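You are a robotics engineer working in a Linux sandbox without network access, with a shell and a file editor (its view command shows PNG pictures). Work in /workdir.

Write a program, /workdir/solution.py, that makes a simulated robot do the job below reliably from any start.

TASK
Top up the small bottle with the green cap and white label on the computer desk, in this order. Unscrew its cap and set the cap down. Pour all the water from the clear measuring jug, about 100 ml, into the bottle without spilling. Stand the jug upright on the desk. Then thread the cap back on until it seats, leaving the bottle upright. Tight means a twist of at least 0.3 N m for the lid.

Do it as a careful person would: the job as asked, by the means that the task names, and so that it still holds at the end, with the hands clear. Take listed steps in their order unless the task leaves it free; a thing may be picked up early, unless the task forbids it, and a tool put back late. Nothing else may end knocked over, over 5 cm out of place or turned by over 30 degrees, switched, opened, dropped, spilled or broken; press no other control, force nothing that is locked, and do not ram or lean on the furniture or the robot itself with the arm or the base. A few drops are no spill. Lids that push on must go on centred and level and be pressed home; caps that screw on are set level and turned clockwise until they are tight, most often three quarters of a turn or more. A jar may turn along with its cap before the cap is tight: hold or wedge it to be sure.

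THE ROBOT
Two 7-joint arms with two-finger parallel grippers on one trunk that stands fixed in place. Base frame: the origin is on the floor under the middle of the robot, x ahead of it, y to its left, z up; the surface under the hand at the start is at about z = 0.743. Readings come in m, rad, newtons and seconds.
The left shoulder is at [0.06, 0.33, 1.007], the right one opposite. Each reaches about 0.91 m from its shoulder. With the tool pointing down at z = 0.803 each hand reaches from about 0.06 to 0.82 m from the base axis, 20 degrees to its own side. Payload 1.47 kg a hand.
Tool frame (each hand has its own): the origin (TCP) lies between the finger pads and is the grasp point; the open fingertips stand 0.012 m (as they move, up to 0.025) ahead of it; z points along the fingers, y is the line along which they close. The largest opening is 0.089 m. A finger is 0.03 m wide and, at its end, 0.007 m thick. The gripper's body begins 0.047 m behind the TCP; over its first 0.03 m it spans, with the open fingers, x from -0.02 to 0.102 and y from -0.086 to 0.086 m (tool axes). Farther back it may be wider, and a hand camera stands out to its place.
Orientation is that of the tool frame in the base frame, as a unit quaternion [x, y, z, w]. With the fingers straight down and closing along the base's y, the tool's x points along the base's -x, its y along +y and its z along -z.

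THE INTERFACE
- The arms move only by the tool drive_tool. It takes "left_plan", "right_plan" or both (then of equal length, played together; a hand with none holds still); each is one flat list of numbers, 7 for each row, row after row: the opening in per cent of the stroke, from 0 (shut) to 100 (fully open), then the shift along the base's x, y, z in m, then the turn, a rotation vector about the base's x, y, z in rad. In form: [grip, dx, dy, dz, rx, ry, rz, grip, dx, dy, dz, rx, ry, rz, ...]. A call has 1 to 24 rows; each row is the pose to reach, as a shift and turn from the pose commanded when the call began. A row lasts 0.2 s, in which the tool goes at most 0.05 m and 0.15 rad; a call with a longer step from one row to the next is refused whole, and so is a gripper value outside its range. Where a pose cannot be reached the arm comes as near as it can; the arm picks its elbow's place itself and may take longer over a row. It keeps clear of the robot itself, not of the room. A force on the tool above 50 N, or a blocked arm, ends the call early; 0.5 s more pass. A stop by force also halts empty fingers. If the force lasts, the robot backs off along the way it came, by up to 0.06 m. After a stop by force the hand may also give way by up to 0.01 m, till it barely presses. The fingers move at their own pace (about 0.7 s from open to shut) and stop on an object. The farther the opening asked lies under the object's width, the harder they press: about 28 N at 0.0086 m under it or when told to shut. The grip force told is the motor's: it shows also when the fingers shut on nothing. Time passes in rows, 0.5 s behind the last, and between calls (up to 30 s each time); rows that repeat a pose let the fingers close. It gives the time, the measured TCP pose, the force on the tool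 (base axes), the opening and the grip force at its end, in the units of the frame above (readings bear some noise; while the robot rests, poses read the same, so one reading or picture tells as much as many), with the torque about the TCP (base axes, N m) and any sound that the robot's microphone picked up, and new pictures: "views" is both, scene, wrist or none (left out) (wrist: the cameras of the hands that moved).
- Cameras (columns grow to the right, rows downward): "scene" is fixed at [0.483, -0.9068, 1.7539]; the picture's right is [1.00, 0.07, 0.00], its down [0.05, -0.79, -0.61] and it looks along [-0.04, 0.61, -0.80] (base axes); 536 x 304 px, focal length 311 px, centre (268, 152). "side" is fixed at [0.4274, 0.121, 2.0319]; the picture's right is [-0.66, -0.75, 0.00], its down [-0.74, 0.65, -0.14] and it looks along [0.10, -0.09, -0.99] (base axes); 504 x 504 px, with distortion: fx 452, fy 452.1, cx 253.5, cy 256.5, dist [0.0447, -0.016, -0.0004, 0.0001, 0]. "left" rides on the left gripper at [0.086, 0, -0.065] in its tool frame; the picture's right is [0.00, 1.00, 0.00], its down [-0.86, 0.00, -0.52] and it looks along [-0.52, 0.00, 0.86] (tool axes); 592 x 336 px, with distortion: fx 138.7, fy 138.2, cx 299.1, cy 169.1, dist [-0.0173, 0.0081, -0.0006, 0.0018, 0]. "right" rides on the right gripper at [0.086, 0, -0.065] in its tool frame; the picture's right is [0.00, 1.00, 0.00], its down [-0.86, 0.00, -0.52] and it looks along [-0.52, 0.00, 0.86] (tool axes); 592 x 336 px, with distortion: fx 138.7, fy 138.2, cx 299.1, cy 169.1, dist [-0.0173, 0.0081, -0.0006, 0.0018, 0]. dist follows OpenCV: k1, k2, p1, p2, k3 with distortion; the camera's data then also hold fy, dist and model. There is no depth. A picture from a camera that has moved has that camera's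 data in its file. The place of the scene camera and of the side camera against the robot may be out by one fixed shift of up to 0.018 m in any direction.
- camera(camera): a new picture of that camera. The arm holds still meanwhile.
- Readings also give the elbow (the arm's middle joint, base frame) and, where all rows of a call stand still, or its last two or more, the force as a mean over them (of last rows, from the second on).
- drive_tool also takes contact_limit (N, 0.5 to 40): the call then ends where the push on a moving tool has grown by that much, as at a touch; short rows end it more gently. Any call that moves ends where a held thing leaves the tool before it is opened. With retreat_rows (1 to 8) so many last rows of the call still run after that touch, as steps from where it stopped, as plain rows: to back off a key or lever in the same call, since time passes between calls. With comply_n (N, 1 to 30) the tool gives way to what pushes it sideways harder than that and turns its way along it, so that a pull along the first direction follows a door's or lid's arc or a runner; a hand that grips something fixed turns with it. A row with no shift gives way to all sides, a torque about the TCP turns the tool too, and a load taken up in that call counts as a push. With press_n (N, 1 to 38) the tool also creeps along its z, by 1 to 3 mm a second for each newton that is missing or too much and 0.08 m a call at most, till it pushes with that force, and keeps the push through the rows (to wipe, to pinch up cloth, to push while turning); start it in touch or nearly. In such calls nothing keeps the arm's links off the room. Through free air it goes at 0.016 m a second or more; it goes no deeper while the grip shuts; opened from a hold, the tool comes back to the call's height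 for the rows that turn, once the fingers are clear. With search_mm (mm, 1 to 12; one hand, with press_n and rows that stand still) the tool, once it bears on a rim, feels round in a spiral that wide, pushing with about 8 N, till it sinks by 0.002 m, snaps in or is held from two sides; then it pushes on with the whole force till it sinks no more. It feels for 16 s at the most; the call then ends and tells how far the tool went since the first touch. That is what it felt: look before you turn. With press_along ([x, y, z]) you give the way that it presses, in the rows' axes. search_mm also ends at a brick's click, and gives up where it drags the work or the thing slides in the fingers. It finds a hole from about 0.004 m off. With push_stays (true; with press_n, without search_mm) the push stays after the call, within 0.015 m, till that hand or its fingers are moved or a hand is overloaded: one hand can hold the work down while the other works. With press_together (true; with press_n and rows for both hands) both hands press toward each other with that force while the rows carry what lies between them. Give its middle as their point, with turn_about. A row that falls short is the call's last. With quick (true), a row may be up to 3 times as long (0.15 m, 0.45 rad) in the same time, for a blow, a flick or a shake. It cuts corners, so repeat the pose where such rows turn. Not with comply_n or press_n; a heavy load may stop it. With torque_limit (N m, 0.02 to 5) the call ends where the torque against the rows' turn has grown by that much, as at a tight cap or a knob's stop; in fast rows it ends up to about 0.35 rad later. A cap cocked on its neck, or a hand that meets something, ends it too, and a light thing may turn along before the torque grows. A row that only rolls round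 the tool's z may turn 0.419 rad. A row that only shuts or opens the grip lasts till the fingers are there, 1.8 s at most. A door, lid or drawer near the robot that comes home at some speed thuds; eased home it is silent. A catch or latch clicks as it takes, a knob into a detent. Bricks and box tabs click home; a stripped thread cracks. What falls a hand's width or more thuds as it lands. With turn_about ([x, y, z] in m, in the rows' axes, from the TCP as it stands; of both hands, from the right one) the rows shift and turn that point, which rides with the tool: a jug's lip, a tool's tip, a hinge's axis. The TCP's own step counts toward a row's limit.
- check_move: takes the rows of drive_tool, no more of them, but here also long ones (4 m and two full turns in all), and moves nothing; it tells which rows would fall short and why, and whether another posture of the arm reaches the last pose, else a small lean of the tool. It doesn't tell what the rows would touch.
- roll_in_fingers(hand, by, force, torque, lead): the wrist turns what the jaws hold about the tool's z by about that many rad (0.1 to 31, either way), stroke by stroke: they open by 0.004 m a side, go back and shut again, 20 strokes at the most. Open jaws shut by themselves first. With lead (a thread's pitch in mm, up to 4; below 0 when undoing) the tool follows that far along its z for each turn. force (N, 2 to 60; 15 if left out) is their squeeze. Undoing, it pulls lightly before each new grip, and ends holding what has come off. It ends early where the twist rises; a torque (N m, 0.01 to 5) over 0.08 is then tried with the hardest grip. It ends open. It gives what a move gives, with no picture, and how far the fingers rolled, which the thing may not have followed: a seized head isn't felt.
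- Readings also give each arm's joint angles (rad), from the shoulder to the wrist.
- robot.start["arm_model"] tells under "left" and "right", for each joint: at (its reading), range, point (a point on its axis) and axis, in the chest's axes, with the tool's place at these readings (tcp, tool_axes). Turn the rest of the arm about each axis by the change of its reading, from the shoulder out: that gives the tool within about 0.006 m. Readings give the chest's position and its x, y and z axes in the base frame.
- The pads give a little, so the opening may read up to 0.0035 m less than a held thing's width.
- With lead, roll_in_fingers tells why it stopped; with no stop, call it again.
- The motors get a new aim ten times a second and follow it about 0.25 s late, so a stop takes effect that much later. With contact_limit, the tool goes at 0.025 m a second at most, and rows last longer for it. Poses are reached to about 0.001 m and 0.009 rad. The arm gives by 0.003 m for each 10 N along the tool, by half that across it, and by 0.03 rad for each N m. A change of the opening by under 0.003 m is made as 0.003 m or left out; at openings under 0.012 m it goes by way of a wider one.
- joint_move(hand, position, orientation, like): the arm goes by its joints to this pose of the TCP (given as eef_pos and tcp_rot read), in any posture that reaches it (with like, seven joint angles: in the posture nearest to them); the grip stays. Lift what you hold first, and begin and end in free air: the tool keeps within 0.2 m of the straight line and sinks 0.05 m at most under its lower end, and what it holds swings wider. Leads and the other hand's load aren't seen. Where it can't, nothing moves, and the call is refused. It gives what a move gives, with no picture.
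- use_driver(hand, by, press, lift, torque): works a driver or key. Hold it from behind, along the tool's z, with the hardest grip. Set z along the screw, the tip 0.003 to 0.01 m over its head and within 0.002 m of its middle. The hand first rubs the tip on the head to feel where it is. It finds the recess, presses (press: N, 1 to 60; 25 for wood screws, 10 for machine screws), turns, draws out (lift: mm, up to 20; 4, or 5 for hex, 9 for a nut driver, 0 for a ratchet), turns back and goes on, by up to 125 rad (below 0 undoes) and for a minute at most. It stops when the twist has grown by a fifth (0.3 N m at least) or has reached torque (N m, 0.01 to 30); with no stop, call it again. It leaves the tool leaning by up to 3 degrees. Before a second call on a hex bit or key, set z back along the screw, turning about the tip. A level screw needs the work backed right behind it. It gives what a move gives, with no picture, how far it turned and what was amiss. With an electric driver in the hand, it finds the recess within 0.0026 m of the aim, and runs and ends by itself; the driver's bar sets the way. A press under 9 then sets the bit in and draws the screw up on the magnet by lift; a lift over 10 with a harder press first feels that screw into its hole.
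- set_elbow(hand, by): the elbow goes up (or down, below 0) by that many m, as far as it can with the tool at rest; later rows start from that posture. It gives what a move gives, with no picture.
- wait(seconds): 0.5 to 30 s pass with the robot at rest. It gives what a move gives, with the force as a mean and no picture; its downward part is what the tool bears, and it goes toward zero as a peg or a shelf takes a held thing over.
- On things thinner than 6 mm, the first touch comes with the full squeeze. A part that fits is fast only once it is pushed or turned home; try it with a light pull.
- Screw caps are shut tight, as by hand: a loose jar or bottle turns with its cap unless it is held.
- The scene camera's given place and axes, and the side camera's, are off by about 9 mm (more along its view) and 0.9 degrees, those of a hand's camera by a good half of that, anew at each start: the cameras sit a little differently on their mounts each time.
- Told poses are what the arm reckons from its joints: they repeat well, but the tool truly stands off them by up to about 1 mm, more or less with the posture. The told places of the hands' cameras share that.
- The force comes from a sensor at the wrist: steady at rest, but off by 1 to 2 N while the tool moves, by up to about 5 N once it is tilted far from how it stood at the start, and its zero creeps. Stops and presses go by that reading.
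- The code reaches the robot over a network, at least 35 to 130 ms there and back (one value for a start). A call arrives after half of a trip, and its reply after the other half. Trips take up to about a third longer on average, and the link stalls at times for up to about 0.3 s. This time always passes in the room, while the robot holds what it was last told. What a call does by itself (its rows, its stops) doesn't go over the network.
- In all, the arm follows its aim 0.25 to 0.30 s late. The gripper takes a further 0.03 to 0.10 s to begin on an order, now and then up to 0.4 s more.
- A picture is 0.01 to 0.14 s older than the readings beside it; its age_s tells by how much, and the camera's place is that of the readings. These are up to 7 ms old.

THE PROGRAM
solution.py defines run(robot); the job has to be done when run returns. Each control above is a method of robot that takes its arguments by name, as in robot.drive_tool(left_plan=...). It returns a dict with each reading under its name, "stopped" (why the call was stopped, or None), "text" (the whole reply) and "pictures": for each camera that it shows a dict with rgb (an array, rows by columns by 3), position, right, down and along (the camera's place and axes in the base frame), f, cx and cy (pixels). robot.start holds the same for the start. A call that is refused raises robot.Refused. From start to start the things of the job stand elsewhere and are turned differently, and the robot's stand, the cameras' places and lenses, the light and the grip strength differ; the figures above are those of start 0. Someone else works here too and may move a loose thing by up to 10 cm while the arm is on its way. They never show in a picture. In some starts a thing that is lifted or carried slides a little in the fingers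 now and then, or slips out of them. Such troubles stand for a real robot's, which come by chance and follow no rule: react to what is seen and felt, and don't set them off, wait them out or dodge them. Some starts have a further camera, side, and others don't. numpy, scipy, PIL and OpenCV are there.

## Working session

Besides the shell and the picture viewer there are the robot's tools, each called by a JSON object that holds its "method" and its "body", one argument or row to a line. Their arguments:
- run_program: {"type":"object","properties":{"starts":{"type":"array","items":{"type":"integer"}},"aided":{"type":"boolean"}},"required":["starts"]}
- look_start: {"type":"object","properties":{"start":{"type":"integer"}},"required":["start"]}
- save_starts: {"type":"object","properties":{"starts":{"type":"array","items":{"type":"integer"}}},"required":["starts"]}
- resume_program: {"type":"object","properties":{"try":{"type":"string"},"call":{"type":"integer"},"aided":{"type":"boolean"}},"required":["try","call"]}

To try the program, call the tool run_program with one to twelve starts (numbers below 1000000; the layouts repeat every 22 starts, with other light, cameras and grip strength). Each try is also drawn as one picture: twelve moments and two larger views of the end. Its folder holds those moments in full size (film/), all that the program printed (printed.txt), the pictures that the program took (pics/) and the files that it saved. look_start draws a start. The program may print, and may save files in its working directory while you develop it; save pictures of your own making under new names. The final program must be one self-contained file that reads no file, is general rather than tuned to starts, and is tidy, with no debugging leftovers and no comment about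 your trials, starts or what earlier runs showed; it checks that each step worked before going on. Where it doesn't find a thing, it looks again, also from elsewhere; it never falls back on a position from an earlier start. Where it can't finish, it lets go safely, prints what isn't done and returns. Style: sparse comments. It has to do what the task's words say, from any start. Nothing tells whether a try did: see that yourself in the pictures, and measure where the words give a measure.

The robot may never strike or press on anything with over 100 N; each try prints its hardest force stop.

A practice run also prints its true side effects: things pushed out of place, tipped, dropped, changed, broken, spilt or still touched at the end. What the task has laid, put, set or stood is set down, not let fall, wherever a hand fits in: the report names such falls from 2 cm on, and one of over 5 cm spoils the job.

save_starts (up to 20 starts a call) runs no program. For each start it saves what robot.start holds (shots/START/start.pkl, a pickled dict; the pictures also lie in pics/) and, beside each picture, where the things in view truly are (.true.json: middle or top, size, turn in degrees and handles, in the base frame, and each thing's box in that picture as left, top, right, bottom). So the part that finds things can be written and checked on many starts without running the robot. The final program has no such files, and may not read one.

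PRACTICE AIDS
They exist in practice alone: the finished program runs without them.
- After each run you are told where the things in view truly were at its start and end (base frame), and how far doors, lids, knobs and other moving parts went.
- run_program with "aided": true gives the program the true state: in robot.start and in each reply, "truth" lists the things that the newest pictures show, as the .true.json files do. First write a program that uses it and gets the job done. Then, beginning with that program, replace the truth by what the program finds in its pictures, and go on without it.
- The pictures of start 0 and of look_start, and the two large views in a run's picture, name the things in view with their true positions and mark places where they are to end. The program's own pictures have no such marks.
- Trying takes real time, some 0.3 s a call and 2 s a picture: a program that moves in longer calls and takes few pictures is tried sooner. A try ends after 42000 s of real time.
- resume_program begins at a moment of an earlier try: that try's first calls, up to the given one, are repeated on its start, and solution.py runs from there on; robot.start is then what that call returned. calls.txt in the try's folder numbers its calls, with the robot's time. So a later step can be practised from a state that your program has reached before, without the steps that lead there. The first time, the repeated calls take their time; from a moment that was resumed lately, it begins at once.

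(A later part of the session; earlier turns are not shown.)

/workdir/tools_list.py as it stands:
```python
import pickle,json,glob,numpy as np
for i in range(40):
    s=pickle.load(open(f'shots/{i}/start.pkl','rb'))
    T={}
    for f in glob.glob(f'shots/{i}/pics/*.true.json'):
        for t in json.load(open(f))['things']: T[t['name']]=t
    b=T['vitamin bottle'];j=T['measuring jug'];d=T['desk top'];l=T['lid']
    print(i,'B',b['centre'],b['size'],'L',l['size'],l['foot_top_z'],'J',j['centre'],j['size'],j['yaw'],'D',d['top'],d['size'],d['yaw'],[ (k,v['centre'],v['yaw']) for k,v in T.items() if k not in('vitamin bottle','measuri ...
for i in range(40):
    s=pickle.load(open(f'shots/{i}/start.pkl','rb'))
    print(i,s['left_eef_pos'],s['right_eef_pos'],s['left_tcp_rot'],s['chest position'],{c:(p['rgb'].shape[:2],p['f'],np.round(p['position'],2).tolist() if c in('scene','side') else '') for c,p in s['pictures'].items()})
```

```bash
cd /workdir; sed -i "s/d\['yaw'\]/d.get('yaw')/; s/v\['yaw'\]/v.get('yaw')/; s/v\['centre'\]/v.get('centre')/" tools_list.py; python3 tools_list.py
```

```text
0 B [0.419, -0.005, 0.804] [0.062, 0.062, 0.123] L [0.046, 0.046, 0.02] [0.849, 0.869] J [0.485, 0.133, 0.815] [0.173, 0.12, 0.145] 12.0 D [0.67, -0.14, 0.743] [0.58, 0.98] 0.0 [('power bank', [0.52, 0.28, 0.75], 70.0)]
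1 B [0.569, -0.161, 0.804] [0.062, 0.062, 0.123] L [0.046, 0.046, 0.02] [0.849, 0.869] J [0.479, 0.047, 0.815] [0.173, 0.12, 0.145] 98.0 D [0.72, -0.19, 0.743] [0.58, 0.98] 0.0 [('laptop lid', [0.535, -0.395, 0.761], None), ('laptop', [0.538, -0.395, 0.749], -91.0), ('power bank', [0.57, 0.23, 0.75], 70.0)]
2 B [0.408, -0.005, 0.804] [0.062, 0.062, 0.123] L [0.046, 0.046, 0.02] [0.849, 0.869] J [0.406, 0.13, 0.815] [0.173, 0.12, 0.145] 180.0 D [0.62, -0.09, 0.743] [0.58, 0.98] 0.0 [('power bank', [0.47, 0.33, 0.75], 70.0), ('computer z key', [0.607, 0.097, 0.76], None), ('computer space key', [0.585, 0.024, 0.76], None), ('computer x key', [0.608, 0.077, 0.76], None), ('computer c key', [0.608, 0.057, 0.76], None), ('computer v key', [0.608, 0.037, 0.76], None), ('computer a key', [0.628, 0.103, 0.76], None), ('computer s key', [0.629, 0.083, 0.76], None), ('computer b key', [0.609, 0.017, 0.76], None), ('computer d key', [0.629, 0.063, 0.76], None), ('computer f key', [0.629, 0.043, 0.76], None), ('computer n key', [0.609, -0.003, 0.76], None)]
3 B [0.45, -0.071, 0.804] [0.062, 0.062, 0.123] L [0.046, 0.046, 0.02] [0.849, 0.869] J [0.45, 0.113, 0.815] [0.173, 0.12, 0.145] 147.0 D [0.67, -0.14, 0.743] [0.58, 0.98] 0.0 [('power bank', [0.52, 0.28, 0.75], 70.0)]
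4 B [0.471, -0.034, 0.804] [0.062, 0.062, 0.123] L [0.046, 0.046, 0.02] [0.849, 0.869] J [0.493, 0.145, 0.815] [0.173, 0.12, 0.145] 104.0 D [0.67, -0.09, 0.743] [0.58, 0.98] 0.0 []
5 B [0.488, -0.039, 0.804] [0.062, 0.062, 0.123] L [0.046, 0.046, 0.02] [0.849, 0.869] J [0.488, 0.139, 0.815] [0.173, 0.12, 0.145] 74.0 D [0.67, -0.09, 0.743] [0.58, 0.98] 0.0 [('laptop lid', [0.485, -0.295, 0.761], None), ('laptop', [0.488, -0.295, 0.749], -91.0)]
6 B [0.505, -0.011, 0.804] [0.062, 0.062, 0.123] L [0.046, 0.046, 0.02] [0.849, 0.869] J [0.438, 0.156, 0.815] [0.173, 0.12, 0.145] 113.0 D [0.67, -0.09, 0.743] [0.58, 0.98] 0.0 [('laptop lid', [0.485, -0.295, 0.761], None), ('laptop', [0.488, -0.295, 0.749], -91.0)]
7 B [0.486, -0.048, 0.804] [0.062, 0.062, 0.123] L [0.046, 0.046, 0.02] [0.849, 0.869] J [0.473, 0.1, 0.815] [0.173, 0.12, 0.145] -145.0 D [0.67, -0.14, 0.743] [0.58, 0.98] 0.0 []
8 B [0.403, 0.017, 0.804] [0.062, 0.062, 0.123] L [0.046, 0.046, 0.02] [0.849, 0.869] J [0.453, 0.144, 0.815] [0.173, 0.12, 0.145] -7.0 D [0.67, -0.09, 0.743] [0.58, 0.98] 0.0 []
9 B [0.405, -0.02, 0.804] [0.062, 0.062, 0.123] L [0.046, 0.046, 0.02] [0.849, 0.869] J [0.392, 0.124, 0.815] [0.173, 0.12, 0.145] 3.0 D [0.62, -0.09, 0.743] [0.58, 0.98] 0.0 []
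10 B [0.465, -0.054, 0.804] [0.062, 0.062, 0.123] L [0.046, 0.046, 0.02] [0.849, 0.869] J [0.461, 0.117, 0.815] [0.173, 0.12, 0.145] 12.0 D [0.67, -0.09, 0.743] [0.58, 0.98] 0.0 [('laptop lid', [0.485, -0.295, 0.761], None)]
11 B [0.416, -0.074, 0.804] [0.062, 0.062, 0.123] L [0.046, 0.046, 0.02] [0.849, 0.869] J [0.469, 0.119, 0.815] [0.173, 0.12, 0.145] -173.0 D [0.67, -0.14, 0.743] [0.58, 0.98] 0.0 [('laptop lid', [0.485, -0.345, 0.761], None), ('laptop', [0.488, -0.345, 0.749], -91.0), ('display cable plug', [0.614, -0.367, 0.75], -91.0), ('computer number pad 0 key', [0.662, -0.212, 0.76], None), ('computer number pad 3 key', [0.684, -0.254, 0.76], None), ('computer number pad 2 key', [0.683, -0.233, 0.76], None), ('computer number pad 1 key', [0.683, -0.212, 0.76], None), ('monitor screen', [0.852, -0.2, 1.054], None), ('computer number pad 6 key', [0.705, -0.254, 0.76], None), ('computer number pad 5 key', [0.704, -0.233, 0.76], None), ('computer number pad 4 key', [0.704, -0.212, 0.76], None), ('computer enter key', [0.682, -0.145, 0.76], None)]
12 B [0.482, -0.124, 0.804] [0.062, 0.062, 0.123] L [0.046, 0.046, 0.02] [0.849, 0.869] J [0.548, 0.071, 0.815] [0.173, 0.12, 0.145] 124.0 D [0.72, -0.14, 0.743] [0.58, 0.98] 0.0 [('laptop lid', [0.535, -0.345, 0.761], None), ('laptop', [0.538, -0.345, 0.749], -91.0), ('power bank', [0.57, 0.28, 0.75], 70.0)]
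13 B [0.413, -0.051, 0.804] [0.062, 0.062, 0.123] L [0.046, 0.046, 0.02] [0.849, 0.869] J [0.489, 0.103, 0.815] [0.173, 0.12, 0.145] 24.0 D [0.67, -0.14, 0.743] [0.58, 0.98] 0.0 [('laptop lid', [0.485, -0.345, 0.761], None), ('laptop', [0.488, -0.345, 0.749], -91.0), ('power bank', [0.52, 0.28, 0.75], 70.0)]
14 B [0.423, -0.038, 0.804] [0.062, 0.062, 0.123] L [0.046, 0.046, 0.02] [0.849, 0.869] J [0.497, 0.12, 0.815] [0.173, 0.12, 0.145] -22.0 D [0.67, -0.14, 0.743] [0.58, 0.98] 0.0 [('laptop lid', [0.485, -0.345, 0.761], None), ('laptop', [0.488, -0.345, 0.749], -91.0)]
15 B [0.506, 0.027, 0.804] [0.062, 0.062, 0.123] L [0.046, 0.046, 0.02] [0.849, 0.869] J [0.37, 0.052, 0.815] [0.173, 0.12, 0.145] -93.0 D [0.62, -0.09, 0.743] [0.58, 0.98] 0.0 [('power bank', [0.47, 0.33, 0.75], 70.0)]
16 B [0.432, -0.04, 0.804] [0.062, 0.062, 0.123] L [0.046, 0.046, 0.02] [0.849, 0.869] J [0.464, 0.093, 0.815] [0.173, 0.12, 0.145] -177.0 D [0.67, -0.14, 0.743] [0.58, 0.98] 0.0 []
17 B [0.446, -0.057, 0.804] [0.062, 0.062, 0.123] L [0.046, 0.046, 0.02] [0.849, 0.869] J [0.431, 0.156, 0.815] [0.173, 0.12, 0.145] 154.0 D [0.62, -0.09, 0.743] [0.58, 0.98] 0.0 [('computer space key', [0.585, 0.024, 0.76], None), ('computer z key', [0.607, 0.097, 0.76], None), ('computer x key', [0.608, 0.077, 0.76], None), ('computer c key', [0.608, 0.057, 0.76], None), ('computer v key', [0.608, 0.037, 0.76], None), ('computer b key', [0.609, 0.017, 0.76], None), ('computer a key', [0.628, 0.103, 0.76], None), ('computer s key', [0.629, 0.083, 0.76], None), ('computer d key', [0.629, 0.063, 0.76], None), ('computer n key', [0.609, -0.003, 0.76], None), ('power bank', [0.47, 0.33, 0.75], 70.0), ('computer f key', [0.629, 0.043, 0.76], None)]
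18 B [0.506, -0.125, 0.804] [0.062, 0.062, 0.123] L [0.046, 0.046, 0.02] [0.849, 0.869] J [0.467, 0.085, 0.815] [0.173, 0.12, 0.145] -132.0 D [0.67, -0.14, 0.743] [0.58, 0.98] 0.0 [('power bank', [0.52, 0.28, 0.75], 70.0)]
19 B [0.641, -0.02, 0.804] [0.062, 0.062, 0.123] L [0.046, 0.046, 0.02] [0.849, 0.869] J [0.585, 0.129, 0.815] [0.173, 0.12, 0.145] 93.0 D [0.82, -0.09, 0.743] [0.58, 0.98] 0.0 []
20 B [0.527, -0.041, 0.804] [0.062, 0.062, 0.123] L [0.046, 0.046, 0.02] [0.849, 0.869] J [0.522, 0.119, 0.815] [0.173, 0.12, 0.145] 47.0 D [0.72, -0.09, 0.743] [0.58, 0.98] 0.0 []
21 B [0.353, -0.03, 0.804] [0.062, 0.062, 0.123] L [0.046, 0.046, 0.02] [0.849, 0.869] J [0.424, 0.172, 0.815] [0.173, 0.12, 0.145] -2.0 D [0.62, -0.09, 0.743] [0.58, 0.98] 0.0 []
22 B [0.419, -0.005, 0.804] [0.062, 0.062, 0.123] L [0.046, 0.046, 0.02] [0.849, 0.869] J [0.485, 0.133, 0.815] [0.173, 0.12, 0.145] 12.0 D [0.67, -0.14, 0.743] [0.58, 0.98] 0.0 []
23 B [0.569, -0.161, 0.804] [0.062, 0.062, 0.123] L [0.046, 0.046, 0.02] [0.849, 0.869] J [0.479, 0.047, 0.815] [0.173, 0.12, 0.145] 98.0 D [0.72, -0.19, 0.743] [0.58, 0.98] 0.0 [('laptop lid', [0.535, -0.395, 0.761], None), ('laptop', [0.538, -0.395, 0.749], -91.0)]
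24 B [0.408, -0.005, 0.804] [0.062, 0.062, 0.123] L [0.046, 0.046, 0.02] [0.849, 0.869] J [0.406, 0.13, 0.815] [0.173, 0.12, 0.145] 180.0 D [0.62, -0.09, 0.743] [0.58, 0.98] 0.0 [('laptop lid', [0.435, -0.295, 0.761], None), ('laptop', [0.438, -0.295, 0.749], -91.0)]
25 B [0.45, -0.071, 0.804] [0.062, 0.062, 0.123] L [0.046, 0.046, 0.02] [0.849, 0.869] J [0.45, 0.113, 0.815] [0.173, 0.12, 0.145] 147.0 D [0.67, -0.14, 0.743] [0.58, 0.98] 0.0 [('laptop lid', [0.485, -0.345, 0.761], None), ('laptop', [0.488, -0.345, 0.749], -91.0), ('power bank', [0.52, 0.28, 0.75], 70.0)]
26 B [0.471, -0.034, 0.804] [0.062, 0.062, 0.123] L [0.046, 0.046, 0.02] [0.849, 0.869] J [0.493, 0.145, 0.815] [0.173, 0.12, 0.145] 104.0 D [0.67, -0.09, 0.743] [0.58, 0.98] 0.0 []
27 B [0.488, -0.039, 0.804] [0.062, 0.062, 0.123] L [0.046, 0.046, 0.02] [0.849, 0.869] J [0.488, 0.139, 0.815] [0.173, 0.12, 0.145] 74.0 D [0.67, -0.09, 0.743] [0.58, 0.98] 0.0 [('laptop lid', [0.485, -0.295, 0.761], None), ('laptop', [0.488, -0.295, 0.749], -91.0)]
28 B [0.505, -0.011, 0.804] [0.062, 0.062, 0.123] L [0.046, 0.046, 0.02] [0.849, 0.869] J [0.438, 0.156, 0.815] [0.173, 0.12, 0.145] 113.0 D [0.67, -0.09, 0.743] [0.58, 0.98] 0.0 [('laptop lid', [0.485, -0.295, 0.761], None), ('laptop', [0.488, -0.295, 0.749], -91.0), ('computer number pad 0 key', [0.662, -0.162, 0.76], None)]
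29 B [0.486, -0.048, 0.804] [0.062, 0.062, 0.123] L [0.046, 0.046, 0.02] [0.849, 0.869] J [0.473, 0.1, 0.815] [0.173, 0.12, 0.145] -145.0 D [0.67, -0.14, 0.743] [0.58, 0.98] 0.0 []
30 B [0.403, 0.017, 0.804] [0.062, 0.062, 0.123] L [0.046, 0.046, 0.02] [0.849, 0.869] J [0.453, 0.144, 0.815] [0.173, 0.12, 0.145] -7.0 D [0.67, -0.09, 0.743] [0.58, 0.98] 0.0 [('laptop lid', [0.485, -0.295, 0.761], None), ('laptop', [0.488, -0.295, 0.749], -91.0)]
31 B [0.405, -0.02, 0.804] [0.062, 0.062, 0.123] L [0.046, 0.046, 0.02] [0.849, 0.869] J [0.392, 0.124, 0.815] [0.173, 0.12, 0.145] 3.0 D [0.62, -0.09, 0.743] [0.58, 0.98] 0.0 [('laptop lid', [0.435, -0.295, 0.761], None), ('laptop', [0.438, -0.295, 0.749], -91.0), ('power bank', [0.47, 0.33, 0.75], 70.0), ('computer z key', [0.607, 0.097, 0.76], None), ('computer space key', [0.585, 0.024, 0.76], None), ('computer x key', [0.608, 0.077, 0.76], None), ('computer c key', [0.608, 0.057, 0.76], None), ('computer a key', [0.628, 0.103, 0.76], None), ('computer s key', [0.629, 0.083, 0.76], None), ('computer d key', [0.629, 0.063, 0.76], None), ('monitor screen', [0.802, -0.15, 1.054], None), ('computer number pad 1 key', [0.633, -0.162, 0.76], None)]
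32 B [0.465, -0.054, 0.804] [0.062, 0.062, 0.123] L [0.046, 0.046, 0.02] [0.849, 0.869] J [0.461, 0.117, 0.815] [0.173, 0.12, 0.145] 12.0 D [0.67, -0.09, 0.743] [0.58, 0.98] 0.0 []
33 B [0.416, -0.074, 0.804] [0.062, 0.062, 0.123] L [0.046, 0.046, 0.02] [0.849, 0.869] J [0.469, 0.119, 0.815] [0.173, 0.12, 0.145] -173.0 D [0.67, -0.14, 0.743] [0.58, 0.98] 0.0 []
34 B [0.482, -0.124, 0.804] [0.062, 0.062, 0.123] L [0.046, 0.046, 0.02] [0.849, 0.869] J [0.548, 0.071, 0.815] [0.173, 0.12, 0.145] 124.0 D [0.72, -0.14, 0.743] [0.58, 0.98] 0.0 [('power bank', [0.57, 0.28, 0.75], 70.0)]
35 B [0.413, -0.051, 0.804] [0.062, 0.062, 0.123] L [0.046, 0.046, 0.02] [0.849, 0.869] J [0.489, 0.103, 0.815] [0.173, 0.12, 0.145] 24.0 D [0.67, -0.14, 0.743] [0.58, 0.98] 0.0 [('laptop lid', [0.485, -0.345, 0.761], None), ('laptop', [0.488, -0.345, 0.749], -91.0)]
36 B [0.423, -0.038, 0.804] [0.062, 0.062, 0.123] L [0.046, 0.046, 0.02] [0.849, 0.869] J [0.497, 0.12, 0.815] [0.173, 0.12, 0.145] -22.0 D [0.67, -0.14, 0.743] [0.58, 0.98] 0.0 [('laptop lid', [0.485, -0.345, 0.761], None), ('power bank', [0.52, 0.28, 0.75], 70.0), ('laptop', [0.488, -0.345, 0.749], -91.0)]
37 B [0.506, 0.027, 0.804] [0.062, 0.062, 0.123] L [0.046, 0.046, 0.02] [0.849, 0.869] J [0.37, 0.052, 0.815] [0.173, 0.12, 0.145] -93.0 D [0.62, -0.09, 0.743] [0.58, 0.98] 0.0 [('laptop lid', [0.435, -0.295, 0.761], None), ('laptop', [0.438, -0.295, 0.749], -91.0)]
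38 B [0.432, -0.04, 0.804] [0.062, 0.062, 0.123] L [0.046, 0.046, 0.02] [0.849, 0.869] J [0.464, 0.093, 0.815] [0.173, 0.12, 0.145] -177.0 D [0.67, -0.14, 0.743] [0.58, 0.98] 0.0 []
39 B [0.446, -0.057, 0.804] [0.062, 0.062, 0.123] L [0.046, 0.046, 0.02] [0.849, 0.869] J [0.431, 0.156, 0.815] [0.173, 0.12, 0.145] 154.0 D [0.62, -0.09, 0.743] [0.58, 0.98] 0.0 [('power bank', [0.47, 0.33, 0.75], 70.0), ('computer z key', [0.607, 0.097, 0.76], None), ('computer space key', [0.585, 0.024, 0.76], None), ('computer x key', [0.608, 0.077, 0.76], None), ('computer c key', [0.608, 0.057, 0.76], None), ('computer v key', [0.608, 0.037, 0.76], None), ('computer a key', [0.628, 0.103, 0.76], None), ('computer s key', [0.629, 0.083, 0.76], None), ('computer b key', [0.609, 0.017, 0.76], None), ('computer d key', [0.629, 0.063, 0.76], None)]
0 [0.3559, 0.1625, 1.109] [0.3533, -0.1685, 1.1706] [0.0, 1.0, 0.0, 0.0] [0.0001, -0.0001, 1.0068] {'scene': ((304, 536), 311.3, [0.48, -0.91, 1.75]), 'right': ((336, 592), 138.7, ''), 'left': ((336, 592), 138.7, ''), 'side': ((504, 504), 452.0, [0.43, 0.12, 2.03])}
1 [0.3831, 0.0805, 1.1182] [0.3823, -0.2597, 1.1014] [0.0, 1.0, -0.001, 0.001] [0.0001, -0.0001, 1.0069] {'scene': ((304, 536), 319.7, [0.45, -1.06, 1.61]), 'right': ((336, 592), 138.7, ''), 'left': ((336, 592), 138.7, ''), 'side': ((504, 504), 433.6, [0.48, -0.03, 2.05])}
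2 [0.3652, 0.1413, 1.1017] [0.3576, -0.1587, 1.1947] [0.0, 1.0, 0.0, 0.0] [0.0002, -0.0002, 1.007] {'scene': ((304, 536), 320.0, [0.36, -0.78, 1.79]), 'right': ((336, 592), 138.7, ''), 'left': ((336, 592), 138.7, ''), 'side': ((504, 504), 501.6, [0.51, -0.17, 2.06])}
3 [0.3662, 0.1392, 1.1167] [0.3246, -0.2178, 1.1828] [0.0, 1.0, 0.0, 0.0] [-0.0001, -0.0001, 1.007] {'scene': ((304, 536), 417.6, [0.65, -1.21, 1.93]), 'right': ((336, 592), 138.7, ''), 'left': ((336, 592), 138.7, ''), 'side': ((504, 504), 673.4, [0.32, 0.11, 2.0])}
4 [0.3743, 0.1154, 1.1551] [0.3496, -0.1759, 1.2012] [0.0, 1.0, 0.0, 0.0] [0.0002, -0.0, 1.0069] {'scene': ((304, 536), 322.7, [0.52, -0.91, 1.68]), 'right': ((336, 592), 138.7, ''), 'left': ((336, 592), 138.7, ''), 'side': ((504, 504), 673.4, [0.61, -0.32, 2.03])}
5 [0.3546, 0.1662, 1.1648] [0.3577, -0.1603, 1.0999] [0.0, 1.0, 0.0, 0.0] [0.0001, 0.0004, 1.0071] {'scene': ((304, 536), 417.6, [0.32, -1.41, 2.2]), 'right': ((336, 592), 138.7, ''), 'left': ((336, 592), 138.7, ''), 'side': ((504, 504), 580.3, [0.32, -0.16, 2.01])}
6 [0.348, 0.1798, 1.1888] [0.35, -0.1756, 1.1151] [0.0, 1.0, 0.0, 0.0] [-0.0001, -0.0001, 1.007] {'scene': ((304, 536), 313.5, [0.38, -0.85, 1.73]), 'right': ((336, 592), 138.7, ''), 'left': ((336, 592), 138.7, ''), 'side': ((504, 504), 461.0, [0.46, 0.1, 2.04])}
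7 [0.3784, 0.101, 1.1873] [0.3303, -0.2101, 1.1818] [0.0, 1.0, 0.001, 0.0] [0.0, 0.0, 1.0071] {'scene': ((304, 536), 294.0, [0.18, -0.99, 1.49]), 'right': ((336, 592), 138.7, ''), 'left': ((336, 592), 138.7, ''), 'side': ((504, 504), 673.4, [0.69, 0.08, 2.03])}
8 [0.337, 0.1989, 1.1534] [0.3768, -0.1067, 1.163] [-0.002, 1.0, -0.003, -0.001] [0.0001, -0.0002, 1.0071] {'scene': ((304, 536), 362.6, [0.09, -0.81, 1.67]), 'right': ((336, 592), 138.7, ''), 'left': ((336, 592), 138.7, ''), 'side': ((504, 504), 669.3, [0.23, 0.17, 1.99])}
9 [0.3619, 0.1501, 1.2031] [0.3508, -0.1728, 1.1954] [0.0, 1.0, 0.0, 0.0] [0.0001, -0.0, 1.0069] {'scene': ((304, 536), 335.8, [0.36, -0.9, 1.69]), 'right': ((336, 592), 138.7, ''), 'left': ((336, 592), 138.7, ''), 'side': ((504, 504), 587.8, [0.17, -0.18, 2.01])}
10 [0.3637, 0.1454, 1.1581] [0.3594, -0.1542, 1.1646] [0.001, 1.0, -0.001, 0.0] [-0.0001, 0.0001, 1.0069] {'scene': ((304, 536), 417.6, [0.49, -1.0, 2.08]), 'right': ((336, 592), 138.7, ''), 'left': ((336, 592), 138.7, ''), 'side': ((504, 504), 399.0, [0.43, -0.18, 2.05])}
11 [0.3783, 0.1008, 1.1967] [0.4308, -0.2711, 1.0972] [0.0, 1.0, 0.0, 0.0] [-0.0001, -0.0001, 1.0069] {'scene': ((304, 536), 417.6, [0.14, 0.68, 1.56]), 'right': ((336, 592), 138.7, ''), 'left': ((336, 592), 138.7, ''), 'side': ((504, 504), 455.0, [0.32, -0.36, 2.02])}
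12 [0.3732, 0.119, 1.1017] [0.3879, -0.2524, 1.1151] [0.0, 1.0, 0.0, 0.001] [0.0001, -0.0, 1.0069] {'scene': ((304, 536), 332.3, [0.56, -1.0, 1.64]), 'right': ((336, 592), 138.7, ''), 'left': ((336, 592), 138.7, ''), 'side': ((504, 504), 364.1, [0.68, 0.09, 2.04])}
13 [0.3793, 0.0974, 1.1193] [0.3328, -0.2068, 1.1286] [0.0, 1.0, 0.0, 0.0] [0.0001, -0.0, 1.0068] {'scene': ((304, 536), 335.1, [0.52, -0.78, 1.87]), 'right': ((336, 592), 138.7, ''), 'left': ((336, 592), 138.7, ''), 'side': ((504, 504), 579.2, [0.14, -0.22, 1.99])}
14 [0.3598, 0.1543, 1.1934] [0.3516, -0.1723, 1.1169] [0.0, 1.0, 0.0, 0.0] [0.0001, 0.0, 1.0068] {'scene': ((304, 536), 314.2, [0.27, -0.82, 1.78]), 'right': ((336, 592), 138.7, ''), 'left': ((336, 592), 138.7, ''), 'side': ((504, 504), 397.7, [0.61, -0.22, 2.07])}
15 [0.4118, 0.2114, 1.1516] [0.3492, -0.1761, 1.1935] [-0.001, 1.0, 0.001, 0.0] [0.0002, -0.0002, 1.0069] {'scene': ((304, 536), 308.2, [0.33, -0.82, 1.77]), 'right': ((336, 592), 138.7, ''), 'left': ((336, 592), 138.7, ''), 'side': ((504, 504), 657.4, [0.2, 0.15, 2.0])}
16 [0.3815, 0.0911, 1.1697] [0.3474, -0.1804, 1.1601] [0.0, 1.0, 0.0, 0.001] [-0.0, -0.0002, 1.0069] {'scene': ((304, 536), 322.2, [0.51, -0.88, 1.78]), 'right': ((336, 592), 138.7, ''), 'left': ((336, 592), 138.7, ''), 'side': ((504, 504), 573.2, [0.21, -0.2, 2.01])}
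17 [0.3774, 0.1038, 1.1211] [0.3413, -0.1909, 1.2002] [0.0, 1.0, 0.0, 0.0] [0.0, 0.0002, 1.007] {'scene': ((304, 536), 417.6, [0.49, -1.09, 2.0]), 'right': ((336, 592), 138.7, ''), 'left': ((336, 592), 138.7, ''), 'side': ((504, 504), 628.2, [0.64, -0.11, 2.05])}
18 [0.3714, 0.1232, 1.1198] [0.3474, -0.18, 1.1843] [0.001, 1.0, 0.0, 0.0] [-0.0001, -0.0, 1.0069] {'scene': ((304, 536), 417.6, [0.46, -1.1, 2.03]), 'right': ((336, 592), 138.7, ''), 'left': ((336, 592), 138.7, ''), 'side': ((504, 504), 418.4, [0.43, -0.04, 2.04])}
19 [0.356, 0.164, 1.1066] [0.3428, -0.1908, 1.193] [0.0, 1.0, -0.001, 0.001] [-0.0001, -0.0, 1.007] {'scene': ((304, 536), 417.6, [0.83, -0.96, 2.12]), 'right': ((336, 592), 138.7, ''), 'left': ((336, 592), 138.7, ''), 'side': ((504, 504), 411.9, [0.79, 0.27, 2.0])}
20 [0.3602, 0.1535, 1.1228] [0.3537, -0.1676, 1.1858] [0.0, 1.0, 0.0, 0.0] [-0.0, -0.0001, 1.0071] {'scene': ((304, 536), 310.3, [0.34, -0.85, 1.68]), 'right': ((336, 592), 138.7, ''), 'left': ((336, 592), 138.7, ''), 'side': ((504, 504), 422.0, [0.35, 0.11, 2.0])}
21 [0.3617, 0.1507, 1.1906] [0.3522, -0.1714, 1.1924] [0.0, 1.0, 0.0, 0.0] [0.0001, 0.0, 1.007] {'scene': ((304, 536), 343.4, [0.38, -0.87, 1.74]), 'right': ((336, 592), 138.7, ''), 'left': ((336, 592), 138.7, ''), 'side': ((504, 504), 605.1, [0.64, -0.17, 2.07])}
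22 [0.3725, 0.1209, 1.2007] [0.3675, -0.1345, 1.2018] [0.0, 1.0, 0.0, 0.0] [0.0, -0.0001, 1.0069] {'scene': ((304, 536), 417.6, [0.34, -1.55, 2.14]), 'right': ((336, 592), 138.7, ''), 'left': ((336, 592), 138.7, ''), 'side': ((504, 504), 374.7, [0.47, -0.17, 2.07])}
23 [0.3803, 0.0936, 1.1925] [0.3744, -0.2714, 1.1367] [-0.001, 1.0, 0.001, 0.0] [-0.0001, 0.0002, 1.0069] {'scene': ((304, 536), 417.6, [0.43, -1.33, 1.84]), 'right': ((336, 592), 138.7, ''), 'left': ((336, 592), 138.7, ''), 'side': ((504, 504), 455.5, [0.42, -0.13, 2.05])}
24 [0.3722, 0.1214, 1.1463] [0.3604, -0.1532, 1.1426] [0.0, 1.0, 0.0, 0.0] [-0.0, -0.0, 1.0071] {'scene': ((304, 536), 327.9, [0.58, -1.01, 1.55]), 'right': ((336, 592), 138.7, ''), 'left': ((336, 592), 138.7, ''), 'side': ((504, 504), 475.3, [0.59, -0.22, 2.05])}
25 [0.3724, 0.1221, 1.1255] [0.3534, -0.1684, 1.1205] [0.0, 1.0, 0.002, 0.001] [0.0001, -0.0002, 1.007] {'scene': ((304, 536), 417.6, [0.47, -1.08, 2.06]), 'right': ((336, 592), 138.7, ''), 'left': ((336, 592), 138.7, ''), 'side': ((504, 504), 412.0, [0.47, -0.31, 2.04])}
26 [0.376, 0.1098, 1.1647] [0.3525, -0.1706, 1.1887] [0.0, 1.0, 0.0, 0.0] [-0.0001, 0.0, 1.007] {'scene': ((304, 536), 417.6, [0.38, -1.15, 1.91]), 'right': ((336, 592), 138.7, ''), 'left': ((336, 592), 138.7, ''), 'side': ((504, 504), 673.4, [0.7, 0.2, 2.01])}
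27 [0.3493, 0.1763, 1.1565] [0.3499, -0.1766, 1.1045] [0.0, 1.0, -0.001, 0.0] [0.0001, 0.0001, 1.0069] {'scene': ((304, 536), 323.8, [0.39, -0.78, 1.77]), 'right': ((336, 592), 138.7, ''), 'left': ((336, 592), 138.7, ''), 'side': ((504, 504), 528.1, [0.54, 0.14, 2.03])}
28 [0.3704, 0.1272, 1.1324] [0.3742, -0.1153, 1.1023] [0.0, 1.0, 0.001, 0.001] [-0.0001, 0.0, 1.007] {'scene': ((304, 536), 417.6, [0.32, -1.08, 1.99]), 'right': ((336, 592), 138.7, ''), 'left': ((336, 592), 138.7, ''), 'side': ((504, 504), 395.4, [0.54, -0.36, 2.03])}
29 [0.3805, 0.0925, 1.1942] [0.3642, -0.1444, 1.1801] [0.0, 1.0, 0.0, 0.0] [0.0, 0.0, 1.0069] {'scene': ((304, 536), 295.2, [0.24, -0.99, 1.54]), 'right': ((336, 592), 138.7, ''), 'left': ((336, 592), 138.7, ''), 'side': ((504, 504), 588.6, [0.71, -0.22, 2.05])}
30 [0.3603, 0.1531, 1.152] [0.3661, -0.14, 1.099] [0.001, 1.0, 0.0, 0.0] [0.0001, -0.0, 1.007] {'scene': ((304, 536), 334.0, [0.39, -0.78, 1.82]), 'right': ((336, 592), 138.7, ''), 'left': ((336, 592), 138.7, ''), 'side': ((504, 504), 413.4, [0.47, 0.11, 2.06])}
31 [0.3648, 0.1428, 1.1079] [0.3603, -0.1535, 1.1165] [-0.001, 1.0, -0.001, 0.0] [0.0, -0.0001, 1.0071] {'scene': ((304, 536), 313.4, [0.36, -0.97, 1.6]), 'right': ((336, 592), 138.7, ''), 'left': ((336, 592), 138.7, ''), 'side': ((504, 504), 673.4, [0.01, -0.36, 2.3])}
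32 [0.3584, 0.1578, 1.1695] [0.3565, -0.1616, 1.1748] [0.0, 1.0, 0.0, 0.0] [-0.0002, -0.0, 1.0069] {'scene': ((304, 536), 417.6, [0.48, -1.16, 1.92]), 'right': ((336, 592), 138.7, ''), 'left': ((336, 592), 138.7, ''), 'side': ((504, 504), 401.6, [0.38, 0.05, 2.03])}
33 [0.3773, 0.106, 1.1761] [0.338, -0.1973, 1.2025] [0.0, 1.0, -0.001, 0.001] [-0.0, 0.0001, 1.0069] {'scene': ((304, 536), 328.4, [0.45, -0.89, 1.77]), 'right': ((336, 592), 138.7, ''), 'left': ((336, 592), 138.7, ''), 'side': ((504, 504), 441.0, [0.42, -0.03, 2.06])}
34 [0.3767, 0.1085, 1.1018] [0.3093, -0.2401, 1.1774] [-0.001, 1.0, 0.0, 0.001] [-0.0002, 0.0, 1.0072] {'scene': ((304, 536), 340.5, [0.71, -0.88, 1.77]), 'right': ((336, 592), 138.7, ''), 'left': ((336, 592), 138.7, ''), 'side': ((504, 504), 409.6, [0.5, -0.26, 2.05])}
35 [0.3637, 0.1455, 1.1818] [0.3447, -0.1863, 1.1196] [0.0, 1.0, 0.0, 0.0] [-0.0001, 0.0002, 1.007] {'scene': ((304, 536), 318.4, [0.29, -0.85, 1.77]), 'right': ((336, 592), 138.7, ''), 'left': ((336, 592), 138.7, ''), 'side': ((504, 504), 596.3, [0.68, -0.3, 2.06])}
36 [0.3752, 0.111, 1.1284] [0.3609, -0.1521, 1.1238] [0.0, 1.0, 0.0, 0.0] [-0.0001, 0.0, 1.0071] {'scene': ((304, 536), 319.0, [0.43, -0.86, 1.79]), 'right': ((336, 592), 138.7, ''), 'left': ((336, 592), 138.7, ''), 'side': ((504, 504), 432.1, [0.63, -0.07, 2.07])}
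37 [0.406, 0.223, 1.1929] [0.3543, -0.1663, 1.1692] [0.0, 1.0, 0.0, 0.0] [-0.0001, -0.0002, 1.0071] {'scene': ((304, 536), 316.9, [0.4, -0.77, 1.82]), 'right': ((336, 592), 138.7, ''), 'left': ((336, 592), 138.7, ''), 'side': ((504, 504), 419.2, [0.44, -0.01, 2.07])}
38 [0.3742, 0.1128, 1.1431] [0.3555, -0.1634, 1.1869] [0.002, 1.0, 0.0, 0.0] [0.0002, 0.0001, 1.0071] {'scene': ((304, 536), 414.0, [0.51, -0.99, 2.14]), 'right': ((336, 592), 138.7, ''), 'left': ((336, 592), 138.7, ''), 'side': ((504, 504), 413.2, [0.61, 0.2, 2.01])}
39 [0.3667, 0.1365, 1.1156] [0.368, -0.1343, 1.2026] [0.0, 1.0, 0.0, 0.0] [0.0001, -0.0001, 1.007] {'scene': ((304, 536), 339.8, [0.56, -0.89, 1.7]), 'right': ((336, 592), 138.7, ''), 'left': ((336, 592), 138.7, ''), 'side': ((504, 504), 400.9, [0.43, 0.05, 2.04])}
```

```bash
cd /workdir; mkdir -p view; cat > tools_crop.py <<'E'
import pickle,json,glob,numpy as np,cv2
def sheet(cam,ids,out,sz=400,pad=1.3):
    ims=[]
    for i in ids:
        im=cv2.imread(f'shots/{i}/pics/000_{cam}.png')
        T={t['name']:t for t in json.load(open(f'shots/{i}/pics/000_{cam}.true.json'))['things']}
        bs=np.array([T[k]['box'] for k in('vitamin bottle','measuring jug') if k in T and 'box' in T[k]])
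        if len(bs)==0: bs=np.array([[100,100,300,300]])
        x0,y0=bs[:,:2].min(0);x1,y1=bs[:,2:].max(0)
        c=((x0+x1)/2,(y0+y1)/2);r=max(x1-x0,y1-y0)*pad/2
        M=np.array([[sz/2/r,0,sz/2-c[0]*sz/2/r],[0,sz/2/r,sz/2-c[1]*sz/2/r]])
        o=cv2.warpAffine(im,M,(sz,sz),flags=cv2.INTER_CUBIC)
        cv2.putText(o,str(i),(5,20),0,0.7,(0,255,255),2)
        ims.append(o)
    while len(ims)%4: ims.append(ims[0]*0)
    cv2.imwrite(out,np.vstack([np.hstack(ims[k:k+4]) for k in range(0,len(ims),4)]))
sheet('side',[3,4,7,8,15,17,21,26,1,12,19,9],'view/side.png')
sheet('scene',[0,1,2,3,7,8,11,15,17,19,21,9],'view/scene.png')
sheet('right',[0,1,5,6,11,12,13,14],'view/right.png')
E
python3 tools_crop.py
```

```text
(no output)
```

View /workdir/view/side.png

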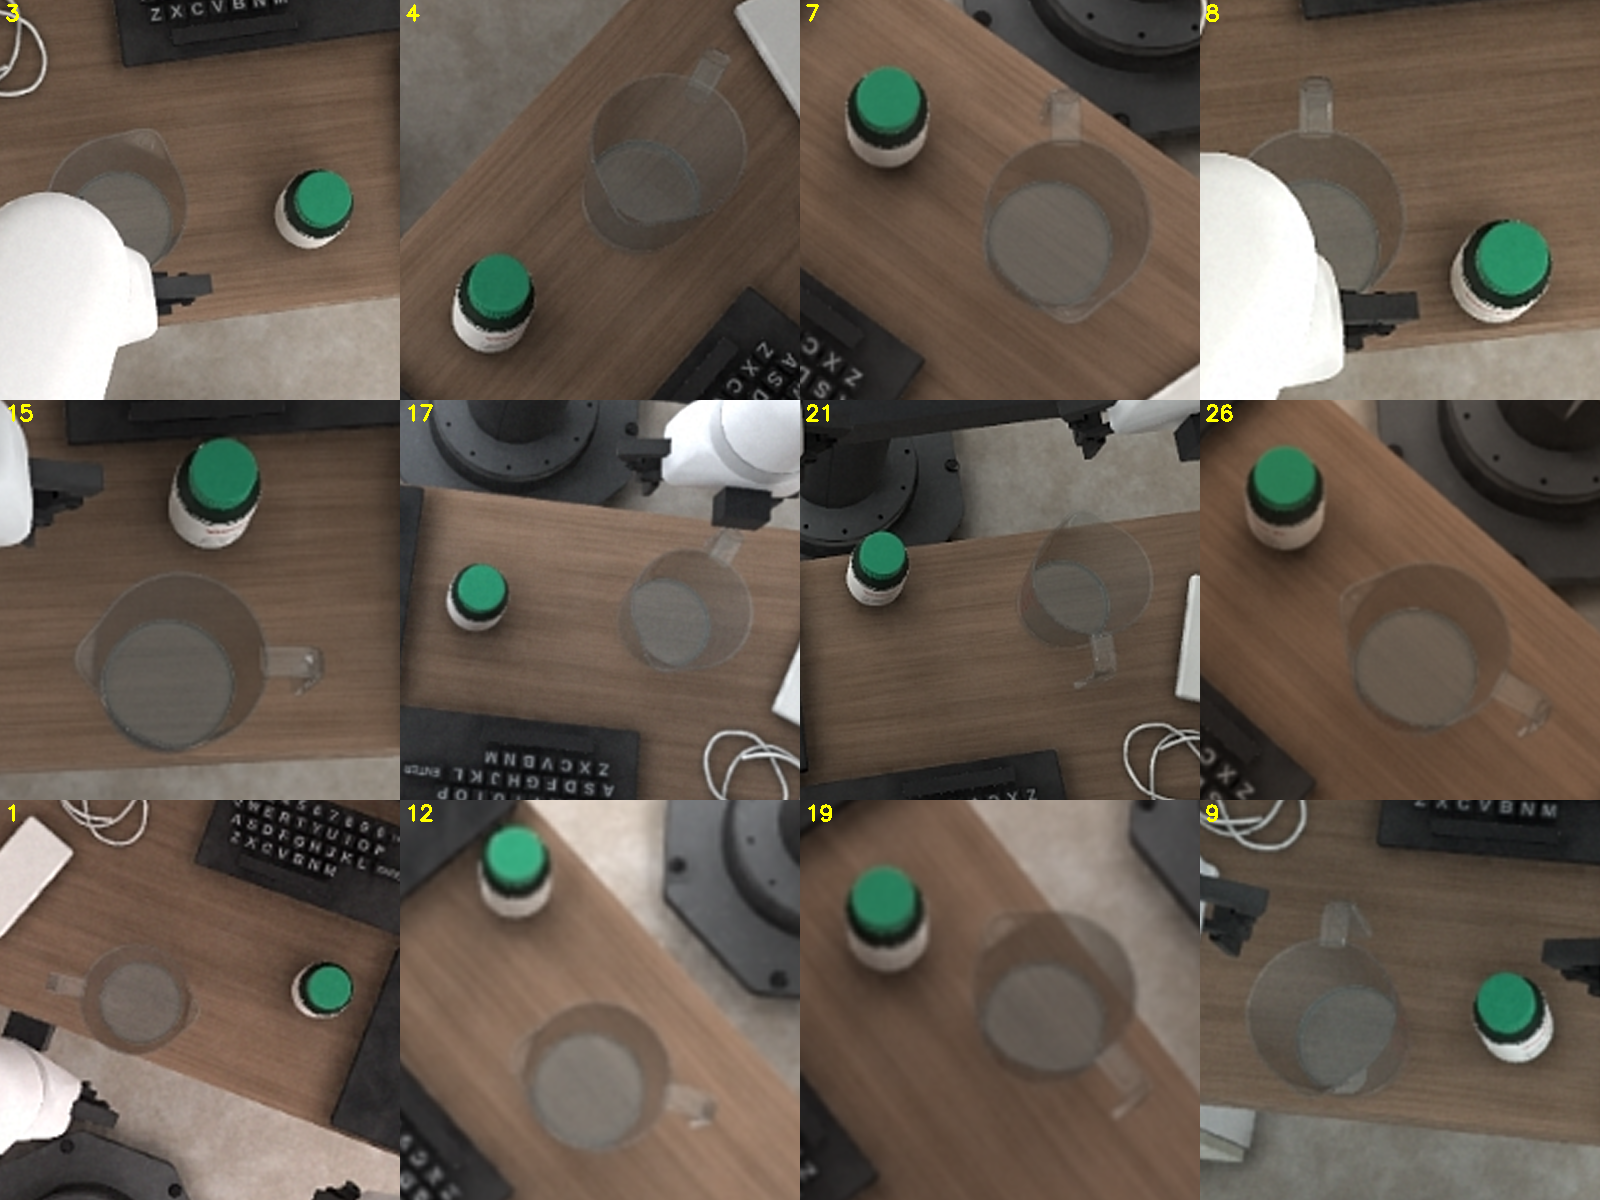

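View /workdir/view/scene.png

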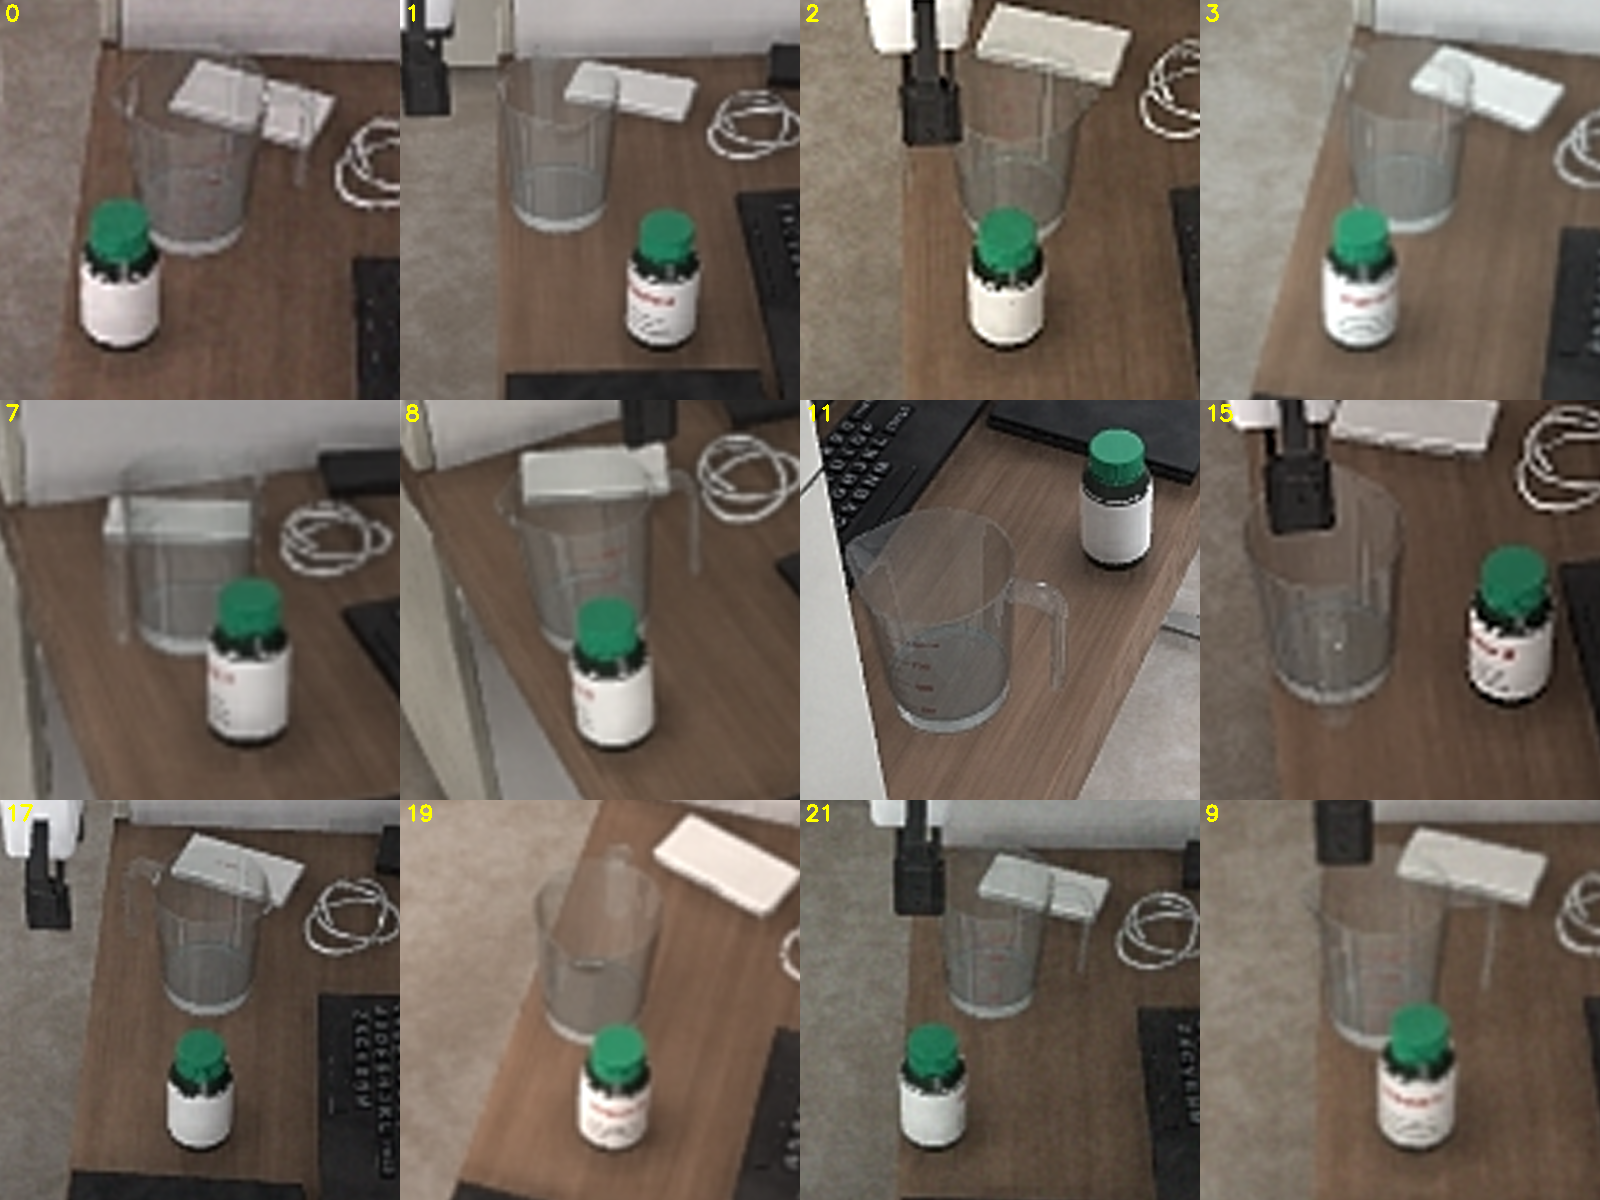

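```bash
cd /workdir; python3 - <<'E'
import cv2,numpy as np
ims=[cv2.resize(cv2.imread(f'shots/{i}/pics/000_scene.png'),None,fx=1.5,fy=1.5,interpolation=cv2.INTER_CUBIC) for i in (1,7,8,11,22,19)]
cv2.imwrite('view/a.png',np.vstack([np.hstack(ims[k:k+2]) for k in (0,2,4)]))
E
python3 -c "
import pkgutil
print([m.name for m in pkgutil.iter_modules() if 'site-packages' in str(m.module_finder) or 'dist-packages' in str(m.module_finder)])"; python3 -V; which gcc g++ cc
```

```text
['OpenGL', 'PIL', 'absl', 'etils', 'fsspec', 'glfw', 'importlib_resources', 'mujoco', 'numpy', 'scipy', 'typing_extensions', 'zipp']
Python 3.13.15which: no gcc in (/usr/local/sbin:/usr/local/bin:/usr/sbin:/usr/bin:/sbin:/bin)
which: no g++ in (/usr/local/sbin:/usr/local/bin:/usr/sbin:/usr/bin:/sbin:/bin)
which: no cc in (/usr/local/sbin:/usr/local/bin:/usr/sbin:/usr/bin:/sbin:/bin)
```

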